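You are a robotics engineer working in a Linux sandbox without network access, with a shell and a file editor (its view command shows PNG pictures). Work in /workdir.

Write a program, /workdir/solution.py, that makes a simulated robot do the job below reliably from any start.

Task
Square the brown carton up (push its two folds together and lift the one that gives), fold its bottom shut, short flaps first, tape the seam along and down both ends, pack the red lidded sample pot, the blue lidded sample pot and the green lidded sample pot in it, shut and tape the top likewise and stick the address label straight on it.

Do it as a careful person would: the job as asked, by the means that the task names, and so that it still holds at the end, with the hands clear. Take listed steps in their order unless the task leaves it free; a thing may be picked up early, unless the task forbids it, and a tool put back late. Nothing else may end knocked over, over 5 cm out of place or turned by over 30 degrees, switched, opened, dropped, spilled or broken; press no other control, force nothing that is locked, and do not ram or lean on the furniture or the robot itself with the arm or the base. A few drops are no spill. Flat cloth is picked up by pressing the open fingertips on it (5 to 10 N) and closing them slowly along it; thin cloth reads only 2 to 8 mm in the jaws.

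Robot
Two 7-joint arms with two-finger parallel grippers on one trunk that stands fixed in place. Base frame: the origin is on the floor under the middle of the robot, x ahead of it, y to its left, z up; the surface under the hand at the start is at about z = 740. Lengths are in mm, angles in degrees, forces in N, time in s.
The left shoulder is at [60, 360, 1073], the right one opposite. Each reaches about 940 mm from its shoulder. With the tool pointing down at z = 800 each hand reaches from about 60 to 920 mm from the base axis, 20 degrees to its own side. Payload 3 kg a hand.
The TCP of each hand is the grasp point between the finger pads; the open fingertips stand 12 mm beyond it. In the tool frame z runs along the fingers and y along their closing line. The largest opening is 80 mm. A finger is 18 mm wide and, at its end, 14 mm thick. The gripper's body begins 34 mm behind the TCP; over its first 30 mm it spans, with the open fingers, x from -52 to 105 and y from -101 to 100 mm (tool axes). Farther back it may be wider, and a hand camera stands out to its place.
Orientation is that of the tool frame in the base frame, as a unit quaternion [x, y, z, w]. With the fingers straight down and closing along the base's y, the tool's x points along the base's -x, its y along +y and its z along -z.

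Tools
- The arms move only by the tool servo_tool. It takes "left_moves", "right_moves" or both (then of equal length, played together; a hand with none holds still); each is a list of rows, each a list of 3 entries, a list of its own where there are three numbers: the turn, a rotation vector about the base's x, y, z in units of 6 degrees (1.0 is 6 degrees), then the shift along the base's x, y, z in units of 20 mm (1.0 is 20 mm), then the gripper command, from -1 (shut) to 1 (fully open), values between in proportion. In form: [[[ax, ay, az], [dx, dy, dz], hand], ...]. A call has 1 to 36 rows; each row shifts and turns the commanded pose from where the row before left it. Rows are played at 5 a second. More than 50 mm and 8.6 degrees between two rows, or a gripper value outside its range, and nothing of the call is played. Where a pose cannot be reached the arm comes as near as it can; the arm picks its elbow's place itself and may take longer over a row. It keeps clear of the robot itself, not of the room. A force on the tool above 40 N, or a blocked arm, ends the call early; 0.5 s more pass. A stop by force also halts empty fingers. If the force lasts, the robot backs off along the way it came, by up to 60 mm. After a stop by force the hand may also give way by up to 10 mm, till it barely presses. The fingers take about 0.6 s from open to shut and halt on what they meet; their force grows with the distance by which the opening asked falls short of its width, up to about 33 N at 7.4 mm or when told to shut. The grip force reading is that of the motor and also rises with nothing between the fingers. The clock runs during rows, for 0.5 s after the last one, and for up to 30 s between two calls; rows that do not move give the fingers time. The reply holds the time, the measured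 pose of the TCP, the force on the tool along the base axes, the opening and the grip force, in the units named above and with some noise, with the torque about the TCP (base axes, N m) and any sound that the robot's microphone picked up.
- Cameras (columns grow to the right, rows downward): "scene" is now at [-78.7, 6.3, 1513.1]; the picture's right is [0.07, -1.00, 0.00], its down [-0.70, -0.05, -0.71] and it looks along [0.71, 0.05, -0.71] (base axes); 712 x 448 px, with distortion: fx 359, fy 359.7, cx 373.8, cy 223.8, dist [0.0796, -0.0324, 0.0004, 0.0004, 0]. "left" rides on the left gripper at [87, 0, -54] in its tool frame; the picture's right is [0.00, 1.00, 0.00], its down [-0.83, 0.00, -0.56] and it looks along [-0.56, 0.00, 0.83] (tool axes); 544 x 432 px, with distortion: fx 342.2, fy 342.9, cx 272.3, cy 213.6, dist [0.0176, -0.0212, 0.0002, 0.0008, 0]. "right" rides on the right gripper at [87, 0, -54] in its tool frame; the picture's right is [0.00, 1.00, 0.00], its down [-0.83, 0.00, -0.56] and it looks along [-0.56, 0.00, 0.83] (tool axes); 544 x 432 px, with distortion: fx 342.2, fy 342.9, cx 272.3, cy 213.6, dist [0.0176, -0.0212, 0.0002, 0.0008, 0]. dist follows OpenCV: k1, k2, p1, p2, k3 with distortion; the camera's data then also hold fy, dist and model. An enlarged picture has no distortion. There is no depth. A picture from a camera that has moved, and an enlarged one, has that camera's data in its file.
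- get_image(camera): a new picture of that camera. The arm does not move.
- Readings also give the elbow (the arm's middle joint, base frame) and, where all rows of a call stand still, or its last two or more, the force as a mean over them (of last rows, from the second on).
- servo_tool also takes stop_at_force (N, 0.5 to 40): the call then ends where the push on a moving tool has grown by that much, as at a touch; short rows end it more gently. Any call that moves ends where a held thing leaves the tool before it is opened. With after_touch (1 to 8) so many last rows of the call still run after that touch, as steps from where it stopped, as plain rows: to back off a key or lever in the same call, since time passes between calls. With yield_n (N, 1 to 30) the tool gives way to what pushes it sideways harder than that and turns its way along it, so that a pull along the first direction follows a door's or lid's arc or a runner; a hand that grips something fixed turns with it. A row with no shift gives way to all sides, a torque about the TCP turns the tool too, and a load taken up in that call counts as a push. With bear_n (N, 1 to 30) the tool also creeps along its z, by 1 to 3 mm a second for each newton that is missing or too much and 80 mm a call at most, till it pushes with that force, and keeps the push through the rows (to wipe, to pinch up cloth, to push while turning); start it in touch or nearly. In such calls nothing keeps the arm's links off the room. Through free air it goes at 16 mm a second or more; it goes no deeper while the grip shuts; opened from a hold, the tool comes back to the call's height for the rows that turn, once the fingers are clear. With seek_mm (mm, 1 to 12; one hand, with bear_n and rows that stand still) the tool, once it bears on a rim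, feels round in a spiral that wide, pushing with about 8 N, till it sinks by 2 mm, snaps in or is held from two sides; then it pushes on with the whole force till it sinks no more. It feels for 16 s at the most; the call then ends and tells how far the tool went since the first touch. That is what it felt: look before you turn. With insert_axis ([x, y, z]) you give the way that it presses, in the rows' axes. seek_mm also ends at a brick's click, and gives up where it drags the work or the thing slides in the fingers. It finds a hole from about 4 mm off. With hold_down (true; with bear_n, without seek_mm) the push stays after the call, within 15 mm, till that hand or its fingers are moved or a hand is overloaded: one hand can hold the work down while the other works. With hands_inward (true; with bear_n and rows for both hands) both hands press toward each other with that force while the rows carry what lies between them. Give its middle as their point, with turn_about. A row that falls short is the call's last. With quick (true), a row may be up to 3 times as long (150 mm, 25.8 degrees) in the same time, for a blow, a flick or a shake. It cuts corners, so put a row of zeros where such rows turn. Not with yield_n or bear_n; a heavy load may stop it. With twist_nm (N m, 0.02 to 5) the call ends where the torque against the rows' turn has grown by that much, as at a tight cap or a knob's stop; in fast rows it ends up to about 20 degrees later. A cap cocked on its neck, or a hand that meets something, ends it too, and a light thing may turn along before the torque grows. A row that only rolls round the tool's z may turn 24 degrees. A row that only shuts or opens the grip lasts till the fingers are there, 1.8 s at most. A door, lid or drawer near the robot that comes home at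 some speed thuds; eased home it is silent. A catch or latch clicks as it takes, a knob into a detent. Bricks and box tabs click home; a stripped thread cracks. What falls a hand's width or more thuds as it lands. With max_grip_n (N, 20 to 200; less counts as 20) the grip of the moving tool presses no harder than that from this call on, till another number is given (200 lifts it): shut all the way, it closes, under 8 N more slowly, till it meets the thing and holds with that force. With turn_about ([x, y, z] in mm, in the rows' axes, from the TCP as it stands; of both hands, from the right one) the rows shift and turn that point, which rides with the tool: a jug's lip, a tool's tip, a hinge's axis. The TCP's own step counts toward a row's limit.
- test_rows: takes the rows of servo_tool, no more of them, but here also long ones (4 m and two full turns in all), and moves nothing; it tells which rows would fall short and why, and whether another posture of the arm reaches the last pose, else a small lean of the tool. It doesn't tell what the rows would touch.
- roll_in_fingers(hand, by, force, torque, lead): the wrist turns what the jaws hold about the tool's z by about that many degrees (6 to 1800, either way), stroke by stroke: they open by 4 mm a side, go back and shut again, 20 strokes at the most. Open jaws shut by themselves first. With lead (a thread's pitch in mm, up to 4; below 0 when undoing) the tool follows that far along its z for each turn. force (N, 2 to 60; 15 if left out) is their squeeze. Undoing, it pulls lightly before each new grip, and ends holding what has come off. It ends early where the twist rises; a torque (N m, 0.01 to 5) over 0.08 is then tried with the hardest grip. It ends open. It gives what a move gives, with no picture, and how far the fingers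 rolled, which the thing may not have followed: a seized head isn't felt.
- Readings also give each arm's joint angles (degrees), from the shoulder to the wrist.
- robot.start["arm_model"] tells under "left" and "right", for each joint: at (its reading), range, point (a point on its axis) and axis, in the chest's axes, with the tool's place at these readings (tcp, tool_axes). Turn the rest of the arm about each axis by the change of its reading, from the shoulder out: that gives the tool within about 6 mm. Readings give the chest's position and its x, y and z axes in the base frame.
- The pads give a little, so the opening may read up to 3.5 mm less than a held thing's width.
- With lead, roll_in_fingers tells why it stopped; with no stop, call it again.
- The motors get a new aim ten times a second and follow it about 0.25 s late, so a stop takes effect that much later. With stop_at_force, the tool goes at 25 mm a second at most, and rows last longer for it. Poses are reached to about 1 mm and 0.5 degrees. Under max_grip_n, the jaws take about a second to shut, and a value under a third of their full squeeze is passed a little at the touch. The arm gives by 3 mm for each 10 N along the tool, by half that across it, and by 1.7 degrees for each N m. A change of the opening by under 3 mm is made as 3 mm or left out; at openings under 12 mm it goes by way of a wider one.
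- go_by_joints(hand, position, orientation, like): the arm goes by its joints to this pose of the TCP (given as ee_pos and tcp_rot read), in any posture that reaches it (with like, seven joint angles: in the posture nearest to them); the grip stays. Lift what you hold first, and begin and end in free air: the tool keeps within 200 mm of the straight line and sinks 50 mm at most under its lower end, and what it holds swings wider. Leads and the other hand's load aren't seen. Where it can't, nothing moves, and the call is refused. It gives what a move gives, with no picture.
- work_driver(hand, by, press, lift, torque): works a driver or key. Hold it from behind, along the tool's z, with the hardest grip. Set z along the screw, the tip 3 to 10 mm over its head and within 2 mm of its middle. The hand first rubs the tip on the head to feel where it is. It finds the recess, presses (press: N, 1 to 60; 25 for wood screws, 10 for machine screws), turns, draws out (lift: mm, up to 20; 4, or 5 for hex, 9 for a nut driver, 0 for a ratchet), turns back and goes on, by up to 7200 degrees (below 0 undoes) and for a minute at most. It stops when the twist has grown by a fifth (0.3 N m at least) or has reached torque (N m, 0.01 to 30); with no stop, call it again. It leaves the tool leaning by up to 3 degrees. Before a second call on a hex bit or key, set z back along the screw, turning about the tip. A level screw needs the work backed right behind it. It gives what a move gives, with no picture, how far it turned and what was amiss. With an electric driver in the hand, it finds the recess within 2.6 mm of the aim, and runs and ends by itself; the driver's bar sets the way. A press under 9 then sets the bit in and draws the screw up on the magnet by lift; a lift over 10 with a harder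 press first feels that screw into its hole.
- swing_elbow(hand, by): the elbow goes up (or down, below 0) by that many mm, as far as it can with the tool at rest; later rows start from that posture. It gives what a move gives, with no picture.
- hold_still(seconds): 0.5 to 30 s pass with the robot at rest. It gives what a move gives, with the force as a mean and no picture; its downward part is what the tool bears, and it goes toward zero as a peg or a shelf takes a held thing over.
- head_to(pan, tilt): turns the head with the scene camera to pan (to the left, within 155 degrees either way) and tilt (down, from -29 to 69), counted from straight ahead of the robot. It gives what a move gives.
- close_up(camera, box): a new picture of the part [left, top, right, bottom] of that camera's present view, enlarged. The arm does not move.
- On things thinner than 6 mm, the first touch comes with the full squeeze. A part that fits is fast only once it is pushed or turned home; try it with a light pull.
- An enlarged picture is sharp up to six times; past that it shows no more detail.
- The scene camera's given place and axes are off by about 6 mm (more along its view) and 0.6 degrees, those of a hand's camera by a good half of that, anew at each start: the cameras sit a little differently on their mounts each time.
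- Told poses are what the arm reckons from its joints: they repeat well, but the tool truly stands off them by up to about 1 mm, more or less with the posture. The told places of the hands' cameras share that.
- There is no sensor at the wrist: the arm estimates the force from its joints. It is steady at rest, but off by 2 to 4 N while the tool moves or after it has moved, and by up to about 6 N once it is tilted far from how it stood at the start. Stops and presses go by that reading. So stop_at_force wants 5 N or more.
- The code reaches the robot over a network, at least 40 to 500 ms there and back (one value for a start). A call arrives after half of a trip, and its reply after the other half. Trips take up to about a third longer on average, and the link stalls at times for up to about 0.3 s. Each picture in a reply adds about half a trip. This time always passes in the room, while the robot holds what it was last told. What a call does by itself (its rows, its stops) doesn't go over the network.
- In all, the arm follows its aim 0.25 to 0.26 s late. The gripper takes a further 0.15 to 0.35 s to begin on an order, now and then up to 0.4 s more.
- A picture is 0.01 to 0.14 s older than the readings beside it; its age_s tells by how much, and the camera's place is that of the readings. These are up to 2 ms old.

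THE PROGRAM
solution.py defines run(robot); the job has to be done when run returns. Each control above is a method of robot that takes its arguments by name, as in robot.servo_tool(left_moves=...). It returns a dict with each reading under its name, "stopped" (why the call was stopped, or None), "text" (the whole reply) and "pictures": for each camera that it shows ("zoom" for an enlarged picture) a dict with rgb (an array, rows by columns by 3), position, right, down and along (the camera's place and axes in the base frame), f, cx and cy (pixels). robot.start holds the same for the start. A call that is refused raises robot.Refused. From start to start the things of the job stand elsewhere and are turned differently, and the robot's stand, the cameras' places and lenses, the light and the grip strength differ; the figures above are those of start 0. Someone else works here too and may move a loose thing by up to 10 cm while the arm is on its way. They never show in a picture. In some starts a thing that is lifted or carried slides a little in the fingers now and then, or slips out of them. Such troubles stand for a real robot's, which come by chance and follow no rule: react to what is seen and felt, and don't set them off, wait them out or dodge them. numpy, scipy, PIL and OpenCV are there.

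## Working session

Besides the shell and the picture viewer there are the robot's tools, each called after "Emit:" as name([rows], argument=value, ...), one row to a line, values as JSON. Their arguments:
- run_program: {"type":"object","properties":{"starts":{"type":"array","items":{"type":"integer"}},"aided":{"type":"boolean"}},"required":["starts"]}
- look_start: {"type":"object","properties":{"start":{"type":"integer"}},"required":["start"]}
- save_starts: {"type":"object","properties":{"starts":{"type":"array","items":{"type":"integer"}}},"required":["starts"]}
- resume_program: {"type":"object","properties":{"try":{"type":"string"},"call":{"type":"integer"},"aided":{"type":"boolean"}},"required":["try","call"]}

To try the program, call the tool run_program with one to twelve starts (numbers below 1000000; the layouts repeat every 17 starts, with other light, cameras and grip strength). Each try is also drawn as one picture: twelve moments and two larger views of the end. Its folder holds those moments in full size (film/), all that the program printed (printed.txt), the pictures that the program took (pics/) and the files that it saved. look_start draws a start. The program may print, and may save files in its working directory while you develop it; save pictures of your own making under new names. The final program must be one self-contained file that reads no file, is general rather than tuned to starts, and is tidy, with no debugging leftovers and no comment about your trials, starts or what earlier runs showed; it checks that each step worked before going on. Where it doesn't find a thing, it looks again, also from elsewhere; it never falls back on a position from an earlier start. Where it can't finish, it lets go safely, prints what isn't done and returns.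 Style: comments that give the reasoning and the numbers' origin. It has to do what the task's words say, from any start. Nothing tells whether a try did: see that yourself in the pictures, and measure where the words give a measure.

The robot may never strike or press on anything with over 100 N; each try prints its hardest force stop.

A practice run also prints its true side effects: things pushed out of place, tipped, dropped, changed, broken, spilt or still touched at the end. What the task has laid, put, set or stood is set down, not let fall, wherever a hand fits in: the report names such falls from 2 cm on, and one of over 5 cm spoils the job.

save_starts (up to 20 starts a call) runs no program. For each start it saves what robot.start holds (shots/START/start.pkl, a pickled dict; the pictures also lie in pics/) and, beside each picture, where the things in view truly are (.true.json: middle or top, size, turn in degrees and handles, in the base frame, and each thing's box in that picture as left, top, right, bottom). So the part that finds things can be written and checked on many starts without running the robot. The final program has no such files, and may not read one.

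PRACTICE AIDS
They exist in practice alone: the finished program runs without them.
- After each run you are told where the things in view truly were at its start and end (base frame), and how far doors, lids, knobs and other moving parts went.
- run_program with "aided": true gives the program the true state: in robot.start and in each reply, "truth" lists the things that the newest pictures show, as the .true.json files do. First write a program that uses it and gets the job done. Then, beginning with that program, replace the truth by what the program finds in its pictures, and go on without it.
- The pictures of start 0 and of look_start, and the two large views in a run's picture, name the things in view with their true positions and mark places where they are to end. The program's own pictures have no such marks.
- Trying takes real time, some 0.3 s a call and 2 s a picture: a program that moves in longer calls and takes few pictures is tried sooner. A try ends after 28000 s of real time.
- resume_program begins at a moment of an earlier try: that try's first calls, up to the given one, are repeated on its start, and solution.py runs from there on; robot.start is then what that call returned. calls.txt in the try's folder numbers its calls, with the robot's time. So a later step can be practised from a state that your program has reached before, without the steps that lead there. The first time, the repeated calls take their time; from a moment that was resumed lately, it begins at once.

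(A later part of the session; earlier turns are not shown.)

Emit:
run_program(starts=[74,76,77,78,79,80,81,89])

```text
start 74: the program ran to its end; ended at 458 s after 207 calls; force stops 0; side effects: none; picture: runs/125_start74/film.png
truly, at the start (base frame, mm): brown carton middle [690.0, 52.0, 742.0], turned -93.0 degrees; red lidded sample pot middle [574.0, -245.0, 770.0], turned -87.0 degrees; brown carton inside top [641.0, 54.0, 813.0], turned -93.0 degrees; blue lidded sample pot middle [654.0, -240.0, 770.0], turned -87.0 degrees; green lidded sample pot middle [734.0, -236.0, 770.0], turned -87.0 degrees; address label middle [723.0, 316.0, 823.0], turned -128.0 degrees; brown carton left bottom flap middle [605.0, 86.0, 748.0], turned to 0.0 degrees (shut 90.0, open 0.0); brown carton right bottom flap middle [595.0, -114.0, 744.0], turned to -0.0 degrees (shut 90.0, open 0.0); red tape gun middle [699.0, -362.0, 777.0], turned 3.0 degrees; sample board middle [704.0, -322.0, 744.0], turned -87.0 degrees; brown carton right wall middle [682.0, -118.0, 744.0], turned to 2.0 degrees (shut 90.0, open 0.0); brown carton back bottom flap middle [593.0, -83.0, 751.0], turned to 0.0 degrees (shut 90.0, open 0.0); label feeder middle [749.0, 296.0, 785.0], turned -128.0 degrees; brown carton front bottom flap middle [599.0, 56.0, 742.0], turned to 0.0 degrees (shut 90.0, open 0.0); brown carton left wall middle [692.0, 82.0, 748.0], turned to 2.0 degrees (shut 90.0, open 0.0); brown carton back wall middle [684.0, -88.0, 751.0], turned to 178.0 degrees (shut 90.0, open 0.0)
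truly, at the end (base frame, mm): brown carton middle [595.0, -82.0, 866.0], turned -3.0 degrees; red lidded sample pot middle [574.0, -245.0, 770.0], turned -87.0 degrees; brown carton inside top [599.0, -10.0, 916.0], turned -3.0 degrees; blue lidded sample pot middle [654.0, -241.0, 770.0], turned -87.0 degrees; green lidded sample pot middle [733.0, -236.0, 770.0], turned -87.0 degrees; address label middle [723.0, 316.0, 823.0], turned -128.0 degrees; brown carton front bottom flap middle [597.0, -54.0, 943.0], turned to 53.2 degrees (shut 90.0, open 0.0); label feeder middle [749.0, 296.0, 785.0], turned -128.0 degrees; brown carton left bottom flap middle [536.0, -9.0, 918.0], turned to 91.0 degrees (shut 90.0, open 0.0); sample board middle [704.0, -324.0, 744.0], turned -87.0 degrees; brown carton right bottom flap middle [668.0, -12.0, 918.0], turned to 91.0 degrees (shut 90.0, open 0.0); brown carton back bottom flap middle [607.0, 32.0, 943.0], turned to 53.2 degrees (shut 90.0, open 0.0); label board middle [737.0, 306.0, 744.0], turned -128.0 degrees; brown carton back wall middle [609.0, 61.0, 866.0], turned to 92.8 degrees (shut 90.0, open 0.0); brown carton left wall middle [500.0, -5.0, 866.0], turned to 87.2 degrees (shut 90.0, open 0.0); brown carton front top flap middle [595.0, -82.0, 775.0], turned to -0.6 degrees (shut 90.0, open 0.0)
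truly, parts that move: brown carton left bottom flap turns from 90 (shut) to 0 (open) degrees: 0 at the start, 0 to 172 on the way, 91 at the end; brown carton right bottom flap turns from 90 (shut) to 0 (open) degrees: -0 at the start, -0 to 172 on the way, 91 at the end; brown carton right wall turns from 90 (shut) to 0 (open) degrees: 2 at the start, 2 to 135 on the way, 87.2 at the end; brown carton back bottom flap turns from 90 (shut) to 0 (open) degrees: 0 at the start, 0 to 90.4 on the way, 53.2 at the end; brown carton front bottom flap turns from 90 (shut) to 0 (open) degrees: 0 at the start, -0.2 to 90.4 on the way, 53.2 at the end; brown carton left wall turns from 90 (shut) to 0 (open) degrees: 2 at the start, 2 to 135 on the way, 87.2 at the end; brown carton back wall turns from 90 (shut) to 0 (open) degrees: 178 at the start, 45 to 178 on the way, 92.8 at the end; brown carton right top flap turns from 90 (shut) to 0 (open) degrees: -0 at the start, -0 to 1.4 on the way, 1.3 at the end
Trying again: stopped in row 6 (right hand): the held thing left the tool; the commanded pose is now the measured one.
Trying again: the tape gun is not to be seen.
Stopped, as the tape gun is not to be seen. Not done: shut and tape the bottom; turn the carton over; open the top flaps; pack the pots; fold the short top flaps; shut and tape the top; lay the label on; press the label down; push the carton back from the edge.

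start 76: the program ran to its end; ended at 945 s after 368 calls; force stops 0; side effects: none; picture: runs/125_start76/film.png
truly, at the start (base frame, mm): brown carton middle [674.0, 63.0, 742.0], turned -93.0 degrees; red lidded sample pot middle [583.0, -229.0, 770.0], turned -91.0 degrees; brown carton inside top [625.0, 65.0, 813.0], turned -93.0 degrees; blue lidded sample pot middle [663.0, -230.0, 770.0], turned -91.0 degrees; green lidded sample pot middle [743.0, -231.0, 770.0], turned -91.0 degrees; address label middle [691.0, 291.0, 823.0], turned -55.0 degrees; label feeder middle [718.0, 310.0, 785.0], turned -55.0 degrees; brown carton left bottom flap middle [588.0, 97.0, 748.0], turned to 0.0 degrees (shut 90.0, open 0.0); brown carton left wall middle [676.0, 93.0, 748.0], turned to 2.0 degrees (shut 90.0, open 0.0); label board middle [705.0, 300.0, 744.0], turned -55.0 degrees; brown carton front bottom flap middle [583.0, 67.0, 742.0], turned to 0.0 degrees (shut 90.0, open 0.0); brown carton left top flap middle [763.0, 89.0, 748.0], turned to 0.0 degrees (shut 90.0, open 0.0); red tape gun middle [700.0, -355.0, 777.0], turned -1.0 degrees; brown carton front top flap middle [766.0, 59.0, 742.0], turned to 0.0 degrees (shut 90.0, open 0.0); sample board middle [707.0, -316.0, 744.0], turned -91.0 degrees; brown carton back bottom flap middle [577.0, -73.0, 751.0], turned to 0.0 degrees (shut 90.0, open 0.0)
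truly, at the end (base frame, mm): brown carton middle [659.0, -79.0, 797.0], turned 178.0 degrees; address label middle [655.0, 22.0, 855.0], turned -93.0 degrees; label feeder middle [718.0, 310.0, 785.0], turned -55.0 degrees; red tape gun middle [692.0, -352.0, 777.0], turned -1.0 degrees; sample board middle [706.0, -317.0, 745.0], turned -91.0 degrees; label board middle [705.0, 301.0, 744.0], turned -55.0 degrees; brown carton front top flap middle [660.0, -43.0, 853.0], turned to 90.2 degrees (shut 90.0, open 0.0); brown carton right top flap middle [592.0, -3.0, 849.0], turned to 89.9 degrees (shut 90.0, open 0.0); brown carton left top flap middle [724.0, -11.0, 849.0], turned to 89.9 degrees (shut 90.0, open 0.0); brown carton back top flap middle [656.0, 30.0, 853.0], turned to 90.2 degrees (shut 90.0, open 0.0); brown carton right wall middle [557.0, -3.0, 797.0], turned to 87.2 degrees (shut 90.0, open 0.0); brown carton back wall middle [658.0, 65.0, 797.0], turned to 92.8 degrees (shut 90.0, open 0.0)
truly, parts that move: brown carton left bottom flap turns from 90 (shut) to 0 (open) degrees: 0 at the start, 0 to 172 on the way, 89.7 at the end; brown carton left wall turns from 90 (shut) to 0 (open) degrees: 2 at the start, 2 to 135 on the way, 87.2 at the end; brown carton front bottom flap turns from 90 (shut) to 0 (open) degrees: 0 at the start, -0.3 to 90.4 on the way, 90 at the end; brown carton left top flap turns from 90 (shut) to 0 (open) degrees: 0 at the start, -107.7 to 137.8 on the way, 89.9 at the end; brown carton front top flap turns from 90 (shut) to 0 (open) degrees: 0 at the start, -124 to 90.3 on the way, 90.2 at the end; brown carton back bottom flap turns from 90 (shut) to 0 (open) degrees: 0 at the start, 0 to 90.4 on the way, 90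 at the end; brown carton right bottom flap turns from 90 (shut) to 0 (open) degrees: -0 at the start, -0 to 172 on the way, 89.7 at the end; brown carton right wall turns from 90 (shut) to 0 (open) degrees: 2 at the start, 2 to 135 on the way, 87.2 at the end
The tape lies within 1 mm of the seam.
The tape lies within 0 mm of the seam.
The label lies 1 degrees off the line of the carton.
Done.

start 77: the program ran to its end; ended at 936 s after 370 calls; force stops 0; side effects: none; picture: runs/125_start77/film.png
truly, at the start (base frame, mm): brown carton middle [698.0, 63.0, 742.0], turned -86.0 degrees; red lidded sample pot middle [574.0, -222.0, 770.0], turned -86.0 degrees; brown carton inside top [648.0, 60.0, 813.0], turned -86.0 degrees; blue lidded sample pot middle [653.0, -217.0, 770.0], turned -86.0 degrees; green lidded sample pot middle [733.0, -212.0, 770.0], turned -86.0 degrees; address label middle [684.0, 302.0, 823.0], turned -88.0 degrees; red tape gun middle [700.0, -339.0, 777.0], turned 4.0 degrees; brown carton right bottom flap middle [621.0, -112.0, 744.0], turned to -0.0 degrees (shut 90.0, open 0.0); sample board middle [704.0, -299.0, 744.0], turned -86.0 degrees; brown carton back bottom flap middle [615.0, -82.0, 751.0], turned to 0.0 degrees (shut 90.0, open 0.0); label feeder middle [717.0, 303.0, 785.0], turned -88.0 degrees; brown carton right wall middle [708.0, -107.0, 744.0], turned to 2.0 degrees (shut 90.0, open 0.0); brown carton back wall middle [706.0, -76.0, 751.0], turned to 178.0 degrees (shut 90.0, open 0.0); label board middle [701.0, 303.0, 744.0], turned -88.0 degrees; brown carton right top flap middle [795.0, -101.0, 744.0], turned to -0.0 degrees (shut 90.0, open 0.0); brown carton back top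 flap middle [797.0, -71.0, 751.0], turned to 0.0 degrees (shut 90.0, open 0.0)
truly, at the end (base frame, mm): brown carton middle [656.0, -70.0, 797.0], turned 176.0 degrees; address label middle [655.0, 30.0, 855.0], turned -94.0 degrees; red tape gun middle [687.0, -341.0, 777.0], turned 3.0 degrees; label feeder middle [718.0, 303.0, 785.0], turned -88.0 degrees; sample board middle [704.0, -300.0, 745.0], turned -87.0 degrees; label board middle [702.0, 303.0, 744.0], turned -88.0 degrees; brown carton front top flap middle [659.0, -35.0, 853.0], turned to 90.2 degrees (shut 90.0, open 0.0); brown carton right top flap middle [592.0, 8.0, 849.0], turned to 89.9 degrees (shut 90.0, open 0.0); brown carton back top flap middle [657.0, 38.0, 853.0], turned to 90.2 degrees (shut 90.0, open 0.0); brown carton back wall middle [660.0, 73.0, 797.0], turned to 92.8 degrees (shut 90.0, open 0.0); brown carton left top flap middle [724.0, -5.0, 849.0], turned to 89.9 degrees (shut 90.0, open 0.0); brown carton right wall middle [556.0, 9.0, 797.0], turned to 87.2 degrees (shut 90.0, open 0.0)
truly, parts that move: brown carton right bottom flap turns from 90 (shut) to 0 (open) degrees: -0 at the start, -0 to 172 on the way, 89.7 at the end; brown carton back bottom flap turns from 90 (shut) to 0 (open) degrees: 0 at the start, 0 to 90.4 on the way, 90 at the end; brown carton right wall turns from 90 (shut) to 0 (open) degrees: 2 at the start, 2 to 135 on the way, 87.2 at the end; brown carton back wall turns from 90 (shut) to 0 (open) degrees: 178 at the start, 45 to 178 on the way, 92.8 at the end; brown carton right top flap turns from 90 (shut) to 0 (open) degrees: -0 at the start, -109.6 to 134.2 on the way, 89.9 at the end; brown carton back top flap turns from 90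 (shut) to 0 (open) degrees: 0 at the start, -125.1 to 90.4 on the way, 90.2 at the end; brown carton left bottom flap turns from 90 (shut) to 0 (open) degrees: 0 at the start, 0 to 172 on the way, 89.7 at the end; brown carton left wall turns from 90 (shut) to 0 (open) degrees: 2 at the start, 2 to 135 on the way, 87.2 at the end
The tape lies within 1 mm of the seam.
The tape lies within 0 mm of the seam.
The label lies 0 degrees off the line of the carton.
Done.

start 78: the program ran to its end; ended at 950 s after 371 calls; force stops 0; side effects: none; picture: runs/125_start78/film.png
truly, at the start (base frame, mm): brown carton middle [675.0, 57.0, 742.0], turned -92.0 degrees; red lidded sample pot middle [587.0, -212.0, 770.0], turned -92.0 degrees; brown carton inside top [626.0, 59.0, 813.0], turned -92.0 degrees; blue lidded sample pot middle [667.0, -215.0, 770.0], turned -92.0 degrees; green lidded sample pot middle [746.0, -218.0, 770.0], turned -92.0 degrees; address label middle [757.0, 294.0, 823.0], turned -97.0 degrees; red tape gun middle [700.0, -341.0, 777.0], turned -2.0 degrees; sample board middle [708.0, -302.0, 744.0], turned -92.0 degrees; brown carton right bottom flap middle [583.0, -110.0, 744.0], turned to -0.0 degrees (shut 90.0, open 0.0); brown carton right wall middle [671.0, -113.0, 744.0], turned to 2.0 degrees (shut 90.0, open 0.0); brown carton back bottom flap middle [580.0, -80.0, 751.0], turned to 0.0 degrees (shut 90.0, open 0.0); brown carton back wall middle [672.0, -83.0, 751.0], turned to 178.0 degrees (shut 90.0, open 0.0); brown carton left bottom flap middle [589.0, 90.0, 748.0], turned to 0.0 degrees (shut 90.0, open 0.0); brown carton right top flap middle [758.0, -115.0, 744.0], turned to -0.0 degrees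 (shut 90.0, open 0.0); brown carton front bottom flap middle [584.0, 60.0, 742.0], turned to 0.0 degrees (shut 90.0, open 0.0); brown carton left wall middle [676.0, 87.0, 748.0], turned to 2.0 degrees (shut 90.0, open 0.0)
truly, at the end (base frame, mm): brown carton middle [655.0, -60.0, 797.0], turned 174.0 degrees; address label middle [657.0, 42.0, 855.0], turned -97.0 degrees; red tape gun middle [690.0, -337.0, 777.0], turned -2.0 degrees; sample board middle [708.0, -303.0, 744.0], turned -93.0 degrees; label feeder middle [791.0, 290.0, 785.0], turned -97.0 degrees; brown carton front top flap middle [659.0, -25.0, 853.0], turned to 90.2 degrees (shut 90.0, open 0.0); label board middle [775.0, 292.0, 744.0], turned -97.0 degrees; brown carton back top flap middle [660.0, 48.0, 853.0], turned to 90.3 degrees (shut 90.0, open 0.0); brown carton right top flap middle [594.0, 20.0, 849.0], turned to 90.0 degrees (shut 90.0, open 0.0); brown carton back wall middle [664.0, 83.0, 797.0], turned to 92.8 degrees (shut 90.0, open 0.0); brown carton left top flap middle [725.0, 3.0, 849.0], turned to 90.0 degrees (shut 90.0, open 0.0)
truly, parts that move: brown carton right bottom flap turns from 90 (shut) to 0 (open) degrees: -0 at the start, -0 to 172 on the way, 89.7 at the end; brown carton right wall turns from 90 (shut) to 0 (open) degrees: 2 at the start, 2 to 135 on the way, 87.2 at the end; brown carton back bottom flap turns from 90 (shut) to 0 (open) degrees: 0 at the start, 0 to 90.4 on the way, 90 at the end; brown carton back wall turns from 90 (shut) to 0 (open) degrees: 178 at the start, 45 to 178 on the way, 92.8 at the end; brown carton left bottom flap turns from 90 (shut) to 0 (open) degrees: 0 at the start, 0 to 172 on the way, 89.7 at the end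; brown carton right top flap turns from 90 (shut) to 0 (open) degrees: -0 at the start, -111.4 to 141.7 on the way, 90 at the end; brown carton front bottom flap turns from 90 (shut) to 0 (open) degrees: 0 at the start, 0 to 90.4 on the way, 90 at the end; brown carton left wall turns from 90 (shut) to 0 (open) degrees: 2 at the start, 2 to 135 on the way, 87.2 at the end
The tape lies within 1 mm of the seam.
The tape lies within 1 mm of the seam.
The label lies 0 degrees off the line of the carton.
Done.

start 79: the program ran to its end; ended at 953 s after 403 calls; force stops 0; side effects: none; picture: runs/125_start79/film.png
truly, at the start (base frame, mm): brown carton middle [705.0, 62.0, 742.0], turned -96.0 degrees; red lidded sample pot middle [589.0, -216.0, 770.0], turned -93.0 degrees; brown carton inside top [656.0, 66.0, 813.0], turned -96.0 degrees; blue lidded sample pot middle [669.0, -221.0, 770.0], turned -93.0 degrees; green lidded sample pot middle [749.0, -225.0, 770.0], turned -93.0 degrees; address label middle [675.0, 279.0, 823.0], turned -78.0 degrees; label feeder middle [707.0, 286.0, 785.0], turned -78.0 degrees; brown carton right bottom flap middle [602.0, -99.0, 744.0], turned to -0.0 degrees (shut 90.0, open 0.0); brown carton back bottom flap middle [601.0, -69.0, 751.0], turned to 0.0 degrees (shut 90.0, open 0.0); brown carton left bottom flap middle [621.0, 100.0, 748.0], turned to 0.0 degrees (shut 90.0, open 0.0); red tape gun middle [700.0, -347.0, 777.0], turned -3.0 degrees; label board middle [691.0, 282.0, 744.0], turned -78.0 degrees; brown carton left wall middle [708.0, 92.0, 748.0], turned to 2.0 degrees (shut 90.0, open 0.0); sample board middle [709.0, -308.0, 744.0], turned -93.0 degrees; brown carton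 front bottom flap middle [614.0, 70.0, 742.0], turned to 0.0 degrees (shut 90.0, open 0.0); brown carton right wall middle [689.0, -108.0, 744.0], turned to 2.0 degrees (shut 90.0, open 0.0)
truly, at the end (base frame, mm): brown carton middle [644.0, -60.0, 797.0], turned 164.0 degrees; address label middle [663.0, 43.0, 855.0], turned -106.0 degrees; label feeder middle [708.0, 286.0, 785.0], turned -78.0 degrees; red tape gun middle [700.0, -345.0, 778.0], turned -3.0 degrees; sample board middle [709.0, -309.0, 745.0], turned -93.0 degrees; label board middle [692.0, 282.0, 744.0], turned -78.0 degrees; brown carton front top flap middle [654.0, -25.0, 853.0], turned to 90.2 degrees (shut 90.0, open 0.0); brown carton back top flap middle [668.0, 46.0, 853.0], turned to 90.2 degrees (shut 90.0, open 0.0); brown carton right top flap middle [598.0, 30.0, 849.0], turned to 89.9 degrees (shut 90.0, open 0.0); brown carton back wall middle [678.0, 80.0, 797.0], turned to 92.8 degrees (shut 90.0, open 0.0); brown carton left top flap middle [724.0, -10.0, 849.0], turned to 89.9 degrees (shut 90.0, open 0.0); brown carton right wall middle [563.0, 38.0, 797.0], turned to 87.2 degrees (shut 90.0, open 0.0)
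truly, parts that move: brown carton right bottom flap turns from 90 (shut) to 0 (open) degrees: -0 at the start, -0 to 172 on the way, 89.7 at the end; brown carton back bottom flap turns from 90 (shut) to 0 (open) degrees: 0 at the start, 0 to 90.4 on the way, 90 at the end; brown carton left bottom flap turns from 90 (shut) to 0 (open) degrees: 0 at the start, 0 to 172 on the way, 89.7 at the end; brown carton left wall turns from 90 (shut) to 0 (open) degrees: 2 at the start, 2 to 135 on the way, 87.2 at the end; brown carton front bottom flap turns from 90 (shut) to 0 (open) degrees: 0 at the start, 0 to 90.4 on the way, 90 at the end; brown carton right wall turns from 90 (shut) to 0 (open) degrees: 2 at the start, 2 to 135 on the way, 87.2 at the end; brown carton back wall turns from 90 (shut) to 0 (open) degrees: 178 at the start, 45 to 178 on the way, 92.8 at the end; brown carton right top flap turns from 90 (shut) to 0 (open) degrees: -0 at the start, -108.3 to 137 on the way, 89.9 at the end
The tape lies within 1 mm of the seam.
Trying again: the red pot is not in the hand.
Trying again: stopped in row 4 (right hand): the held thing left the tool; the commanded pose is now the measured one.
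The tape lies within 1 mm of the seam.
The label lies 0 degrees off the line of the carton.
Done.

start 80: the program ran to its end; ended at 925 s after 376 calls; force stops 0; side effects: none; picture: runs/125_start80/film.png
truly, at the start (base frame, mm): brown carton middle [693.0, 78.0, 742.0], turned -85.0 degrees; red lidded sample pot middle [580.0, -227.0, 770.0], turned -88.0 degrees; brown carton inside top [643.0, 73.0, 813.0], turned -85.0 degrees; blue lidded sample pot middle [660.0, -224.0, 770.0], turned -88.0 degrees; green lidded sample pot middle [739.0, -222.0, 770.0], turned -88.0 degrees; address label middle [728.0, 318.0, 823.0], turned -111.0 degrees; label feeder middle [758.0, 306.0, 785.0], turned -111.0 degrees; brown carton right bottom flap middle [621.0, -99.0, 744.0], turned to -0.0 degrees (shut 90.0, open 0.0); red tape gun middle [701.0, -348.0, 777.0], turned 2.0 degrees; brown carton back bottom flap middle [614.0, -70.0, 751.0], turned to 0.0 degrees (shut 90.0, open 0.0); brown carton left wall middle [690.0, 108.0, 748.0], turned to 2.0 degrees (shut 90.0, open 0.0); brown carton left bottom flap middle [603.0, 100.0, 748.0], turned to 0.0 degrees (shut 90.0, open 0.0); sample board middle [708.0, -308.0, 744.0], turned -88.0 degrees; brown carton left top flap middle [777.0, 115.0, 748.0], turned to 0.0 degrees (shut 90.0, open 0.0); brown carton front bottom flap middle [602.0, 70.0, 742.0], turned to 0.0 degrees (shut 90.0, open 0.0); brown carton right wall middle [708.0, -92.0, 744.0], turned to 2.0 degrees (shut 90.0, open 0.0)
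truly, at the end (base frame, mm): brown carton middle [658.0, -80.0, 797.0], turned 175.0 degrees; address label middle [658.0, 24.0, 855.0], turned -95.0 degrees; red tape gun middle [699.0, -347.0, 777.0], turned 2.0 degrees; label feeder middle [758.0, 306.0, 785.0], turned -111.0 degrees; sample board middle [708.0, -308.0, 744.0], turned -88.0 degrees; brown carton front top flap middle [660.0, -44.0, 853.0], turned to 90.2 degrees (shut 90.0, open 0.0); label board middle [743.0, 312.0, 744.0], turned -111.0 degrees; brown carton right top flap middle [594.0, -1.0, 849.0], turned to 89.9 degrees (shut 90.0, open 0.0); brown carton left top flap middle [726.0, -15.0, 849.0], turned to 89.9 degrees (shut 90.0, open 0.0); brown carton back top flap middle [660.0, 28.0, 853.0], turned to 90.2 degrees (shut 90.0, open 0.0); brown carton right wall middle [559.0, 0.0, 797.0], turned to 87.2 degrees (shut 90.0, open 0.0); brown carton back wall middle [663.0, 64.0, 797.0], turned to 92.8 degrees (shut 90.0, open 0.0)
truly, parts that move: brown carton right bottom flap turns from 90 (shut) to 0 (open) degrees: -0 at the start, -0 to 172 on the way, 89.7 at the end; brown carton back bottom flap turns from 90 (shut) to 0 (open) degrees: 0 at the start, 0 to 90.4 on the way, 90 at the end; brown carton left wall turns from 90 (shut) to 0 (open) degrees: 2 at the start, 2 to 135 on the way, 87.2 at the end; brown carton left bottom flap turns from 90 (shut) to 0 (open) degrees: 0 at the start, 0 to 172 on the way, 89.7 at the end; brown carton left top flap turns from 90 (shut) to 0 (open) degrees: 0 at the start, -105.8 to 138.6 on the way, 89.9 at the end; brown carton front bottom flap turns from 90 (shut) to 0 (open) degrees: 0 at the start, 0 to 90.4 on the way, 90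 at the end; brown carton right wall turns from 90 (shut) to 0 (open) degrees: 2 at the start, 2 to 135 on the way, 87.2 at the end; brown carton back wall turns from 90 (shut) to 0 (open) degrees: 178 at the start, 45 to 178 on the way, 92.8 at the end
The tape lies within 1 mm of the seam.
The tape lies within 0 mm of the seam.
The label lies 0 degrees off the line of the carton.
Done.

start 81: the program ran to its end; ended at 897 s after 368 calls; force stops 0; side effects: none; picture: runs/125_start81/film.png
truly, at the start (base frame, mm): brown carton middle [675.0, 62.0, 742.0], turned -95.0 degrees; red lidded sample pot middle [572.0, -240.0, 770.0], turned -89.0 degrees; brown carton inside top [625.0, 66.0, 813.0], turned -95.0 degrees; blue lidded sample pot middle [652.0, -238.0, 770.0], turned -89.0 degrees; green lidded sample pot middle [732.0, -237.0, 770.0], turned -89.0 degrees; address label middle [715.0, 286.0, 823.0], turned -66.0 degrees; red tape gun middle [693.0, -362.0, 777.0], turned 1.0 degrees; sample board middle [699.0, -322.0, 744.0], turned -89.0 degrees; brown carton right wall middle [661.0, -108.0, 744.0], turned to 2.0 degrees (shut 90.0, open 0.0); brown carton right bottom flap middle [574.0, -100.0, 744.0], turned to -0.0 degrees (shut 90.0, open 0.0); brown carton back wall middle [663.0, -77.0, 751.0], turned to 178.0 degrees (shut 90.0, open 0.0); brown carton right top flap middle [748.0, -114.0, 744.0], turned to -0.0 degrees (shut 90.0, open 0.0); brown carton back bottom flap middle [572.0, -70.0, 751.0], turned to 0.0 degrees (shut 90.0, open 0.0); brown carton back top flap middle [754.0, -85.0, 751.0], turned to 0.0 degrees (shut 90.0, open 0.0); label feeder middle [745.0, 300.0, 785.0], turned -66.0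 degrees; brown carton left bottom flap middle [590.0, 99.0, 748.0], turned to 0.0 degrees (shut 90.0, open 0.0)
truly, at the end (base frame, mm): brown carton middle [660.0, -92.0, 797.0], turned 178.0 degrees; address label middle [658.0, 10.0, 855.0], turned -92.0 degrees; red tape gun middle [678.0, -364.0, 777.0], turned 1.0 degrees; label feeder middle [745.0, 300.0, 785.0], turned -65.0 degrees; sample board middle [698.0, -323.0, 744.0], turned -89.0 degrees; brown carton front top flap middle [661.0, -56.0, 853.0], turned to 90.2 degrees (shut 90.0, open 0.0); label board middle [731.0, 293.0, 744.0], turned -65.0 degrees; brown carton right top flap middle [593.0, -16.0, 849.0], turned to 89.9 degrees (shut 90.0, open 0.0); brown carton left top flap middle [726.0, -24.0, 849.0], turned to 89.9 degrees (shut 90.0, open 0.0); brown carton right wall middle [558.0, -17.0, 797.0], turned to 87.3 degrees (shut 90.0, open 0.0); brown carton back top flap middle [657.0, 16.0, 853.0], turned to 90.3 degrees (shut 90.0, open 0.0); brown carton back wall middle [659.0, 52.0, 797.0], turned to 92.7 degrees (shut 90.0, open 0.0)
truly, parts that move: brown carton right wall turns from 90 (shut) to 0 (open) degrees: 2 at the start, 2 to 135 on the way, 87.3 at the end; brown carton right bottom flap turns from 90 (shut) to 0 (open) degrees: -0 at the start, -0 to 172 on the way, 89.7 at the end; brown carton back wall turns from 90 (shut) to 0 (open) degrees: 178 at the start, 45 to 178 on the way, 92.7 at the end; brown carton right top flap turns from 90 (shut) to 0 (open) degrees: -0 at the start, -110.4 to 140.1 on the way, 89.9 at the end; brown carton back bottom flap turns from 90 (shut) to 0 (open) degrees: 0 at the start, 0 to 90.4 on the way, 90 at the end; brown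 carton back top flap turns from 90 (shut) to 0 (open) degrees: 0 at the start, -125.2 to 90.5 on the way, 90.3 at the end; brown carton left bottom flap turns from 90 (shut) to 0 (open) degrees: 0 at the start, 0 to 172 on the way, 89.7 at the end; brown carton left wall turns from 90 (shut) to 0 (open) degrees: 2 at the start, 2 to 135 on the way, 87.3 at the end
The tape lies within 0 mm of the seam.
The tape lies within 0 mm of the seam.
The label lies 0 degrees off the line of the carton.
Done.

start 89: the program ran to its end; ended at 950 s after 374 calls; force stops 0; side effects: none; picture: runs/125_start89/film.png
truly, at the start (base frame, mm): brown carton middle [710.0, 177.0, 742.0], turned -90.0 degrees; red lidded sample pot middle [577.0, -132.0, 770.0], turned -89.0 degrees; brown carton inside top [660.0, 176.0, 813.0], turned -90.0 degrees; blue lidded sample pot middle [657.0, -130.0, 770.0], turned -89.0 degrees; green lidded sample pot middle [737.0, -129.0, 770.0], turned -89.0 degrees; address label middle [690.0, 437.0, 823.0], turned -89.0 degrees; red tape gun middle [698.0, -254.0, 777.0], turned 1.0 degrees; sample board middle [704.0, -214.0, 744.0], turned -89.0 degrees; brown carton left bottom flap middle [622.0, 206.0, 748.0], turned to 0.0 degrees (shut 90.0, open 0.0); brown carton front bottom flap middle [619.0, 176.0, 742.0], turned to 0.0 degrees (shut 90.0, open 0.0); brown carton right bottom flap middle [623.0, 6.0, 744.0], turned to -0.0 degrees (shut 90.0, open 0.0); brown carton left wall middle [710.0, 207.0, 748.0], turned to 2.0 degrees (shut 90.0, open 0.0); brown carton right wall middle [711.0, 6.0, 744.0], turned to 2.0 degrees (shut 90.0, open 0.0); brown carton back bottom flap middle [619.0, 36.0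, 751.0], turned to 0.0 degrees (shut 90.0, open 0.0); brown carton back wall middle [711.0, 37.0, 751.0], turned to 178.0 degrees (shut 90.0, open 0.0); brown carton right top flap middle [798.0, 7.0, 744.0], turned to -0.0 degrees (shut 90.0, open 0.0)
truly, at the end (base frame, mm): brown carton middle [650.0, 20.0, 797.0], turned 168.0 degrees; address label middle [661.0, 120.0, 855.0], turned -102.0 degrees; label feeder middle [724.0, 437.0, 785.0], turned -89.0 degrees; red tape gun middle [695.0, -252.0, 777.0], turned 1.0 degrees; brown carton back top flap middle [665.0, 126.0, 853.0], turned to 90.2 degrees (shut 90.0, open 0.0); brown carton right top flap middle [597.0, 105.0, 849.0], turned to 89.9 degrees (shut 90.0, open 0.0); label board middle [708.0, 437.0, 744.0], turned -89.0 degrees; brown carton back wall middle [673.0, 161.0, 797.0], turned to 92.8 degrees (shut 90.0, open 0.0); sample board middle [703.0, -215.0, 744.0], turned -89.0 degrees; brown carton right wall middle [562.0, 111.0, 797.0], turned to 87.2 degrees (shut 90.0, open 0.0); brown carton front top flap middle [657.0, 54.0, 853.0], turned to 90.2 degrees (shut 90.0, open 0.0); brown carton left top flap middle [726.0, 76.0, 849.0], turned to 89.9 degrees (shut 90.0, open 0.0); brown carton right bottom flap middle [597.0, 105.0, 745.0], turned to 89.7 degrees (shut 90.0, open 0.0)
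truly, parts that move: brown carton left bottom flap turns from 90 (shut) to 0 (open) degrees: 0 at the start, 0 to 172 on the way, 89.7 at the end; brown carton front bottom flap turns from 90 (shut) to 0 (open) degrees: 0 at the start, 0 to 90.4 on the way, 90 at the end; brown carton right bottom flap turns from 90 (shut) to 0 (open) degrees: -0 at the start, -0 to 172 on the way, 89.7 at the end; brown carton left wall turns from 90 (shut) to 0 (open) degrees: 2 at the start, 2 to 135 on the way, 87.2 at the end; brown carton right wall turns from 90 (shut) to 0 (open) degrees: 2 at the start, 2 to 135 on the way, 87.2 at the end; brown carton back bottom flap turns from 90 (shut) to 0 (open) degrees: 0 at the start, 0 to 90.4 on the way, 90 at the end; brown carton back wall turns from 90 (shut) to 0 (open) degrees: 178 at the start, 45 to 178 on the way, 92.8 at the end; brown carton right top flap turns from 90 (shut) to 0 (open) degrees: -0 at the start, -108.5 to 136.2 on the way, 89.9 at the end
Trying again: it found no way there; nothing moved.
The tape lies within 1 mm of the seam.
The tape lies within 0 mm of the seam.
The label lies 0 degrees off the line of the carton.
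Done.
```

```bash
cd /workdir; ls runs/125_start74/pics/*.png | xargs -n1 basename | tr '\n' ' '; echo; sed -n 108,140p runs/125_start74/calls.txt | tr '\n' ';'; ls runs/125_start74/film
```

```text
000_left.png 000_right.png 000_scene.png 003_left.png 004_right.png 005_scene.png 006_zoom.png 009_left.png 010_right.png 012_left.png 013_right.png 015_left.png 016_right.png 017_zoom.png 022_left.png 023_right.png 024_zoom.png 030_left.png 031_right.png 032_zoom.png 051_left.png 052_right.png 053_zoom.png 076_left.png 077_right.png 078_zoom.png 090_left.png 091_right.png 092_zoom.png 101_left.png 102_right.png 103_zoom.png 114_left.png 115_right.png 116_zoom.png 126_left.png 127_zoom.png 129_left.png 137_right.png 138_zoom.png 141_right.png 144_right.png 147_right.png 154_zoom.png 163_left.png 164_right.png 165_zoom.png 173_left.png 174_zoom.png 176_left.png 184_right.png 185_zoom.png 187_right.png 191_right.png 194_right.png 195_zoom.png 197_right.png 198_zoom.png 200_right.png 201_zoom.png 205_left.png 206_right.png 207_zoom.png 215_left.png 216_zoom.png 218_left.png 226_right.png 227_zoom.png 229_right.png 232_right.png 236_right.png 237_zoom.png 239_right.png 240_zoom.png 242_right.png 243_zoom.png 
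108 240.5 s servo_tool;109 241.6 s servo_tool;110 243.6 s servo_tool;111 243.7 s get_image;112 243.9 s close_up;113 246.1 s servo_tool;114 246.2 s get_image;115 255.6 s servo_tool;116 257.4 s servo_tool;117 257.4 s get_image;118 259.1 s servo_tool;119 259.2 s get_image;120 261.5 s servo_tool;121 263.2 s servo_tool;122 266.4 s servo_tool;123 269.2 s servo_tool;124 272.9 s servo_tool;125 273.0 s close_up;126 277.4 s servo_tool;127 278.2 s servo_tool;128 280.4 s servo_tool;129 283.7 s servo_tool;130 289.1 s servo_tool;131 290.8 s go_by_joints;132 293.1 s servo_tool;133 293.2 s get_image;134 293.3 s get_image;135 293.5 s close_up;136 314.0 s servo_tool;137 315.0 s servo_tool;138 317.4 s servo_tool;139 318.2 s servo_tool;140 320.0 s servo_tool;00_0s.png
01_33s.png
02_50s.png
03_83s.png
04_103s.png
05_135s.png
06_163s.png
07_210s.png
08_246s.png
09_314s.png
10_373s.png
11_458s.png
```

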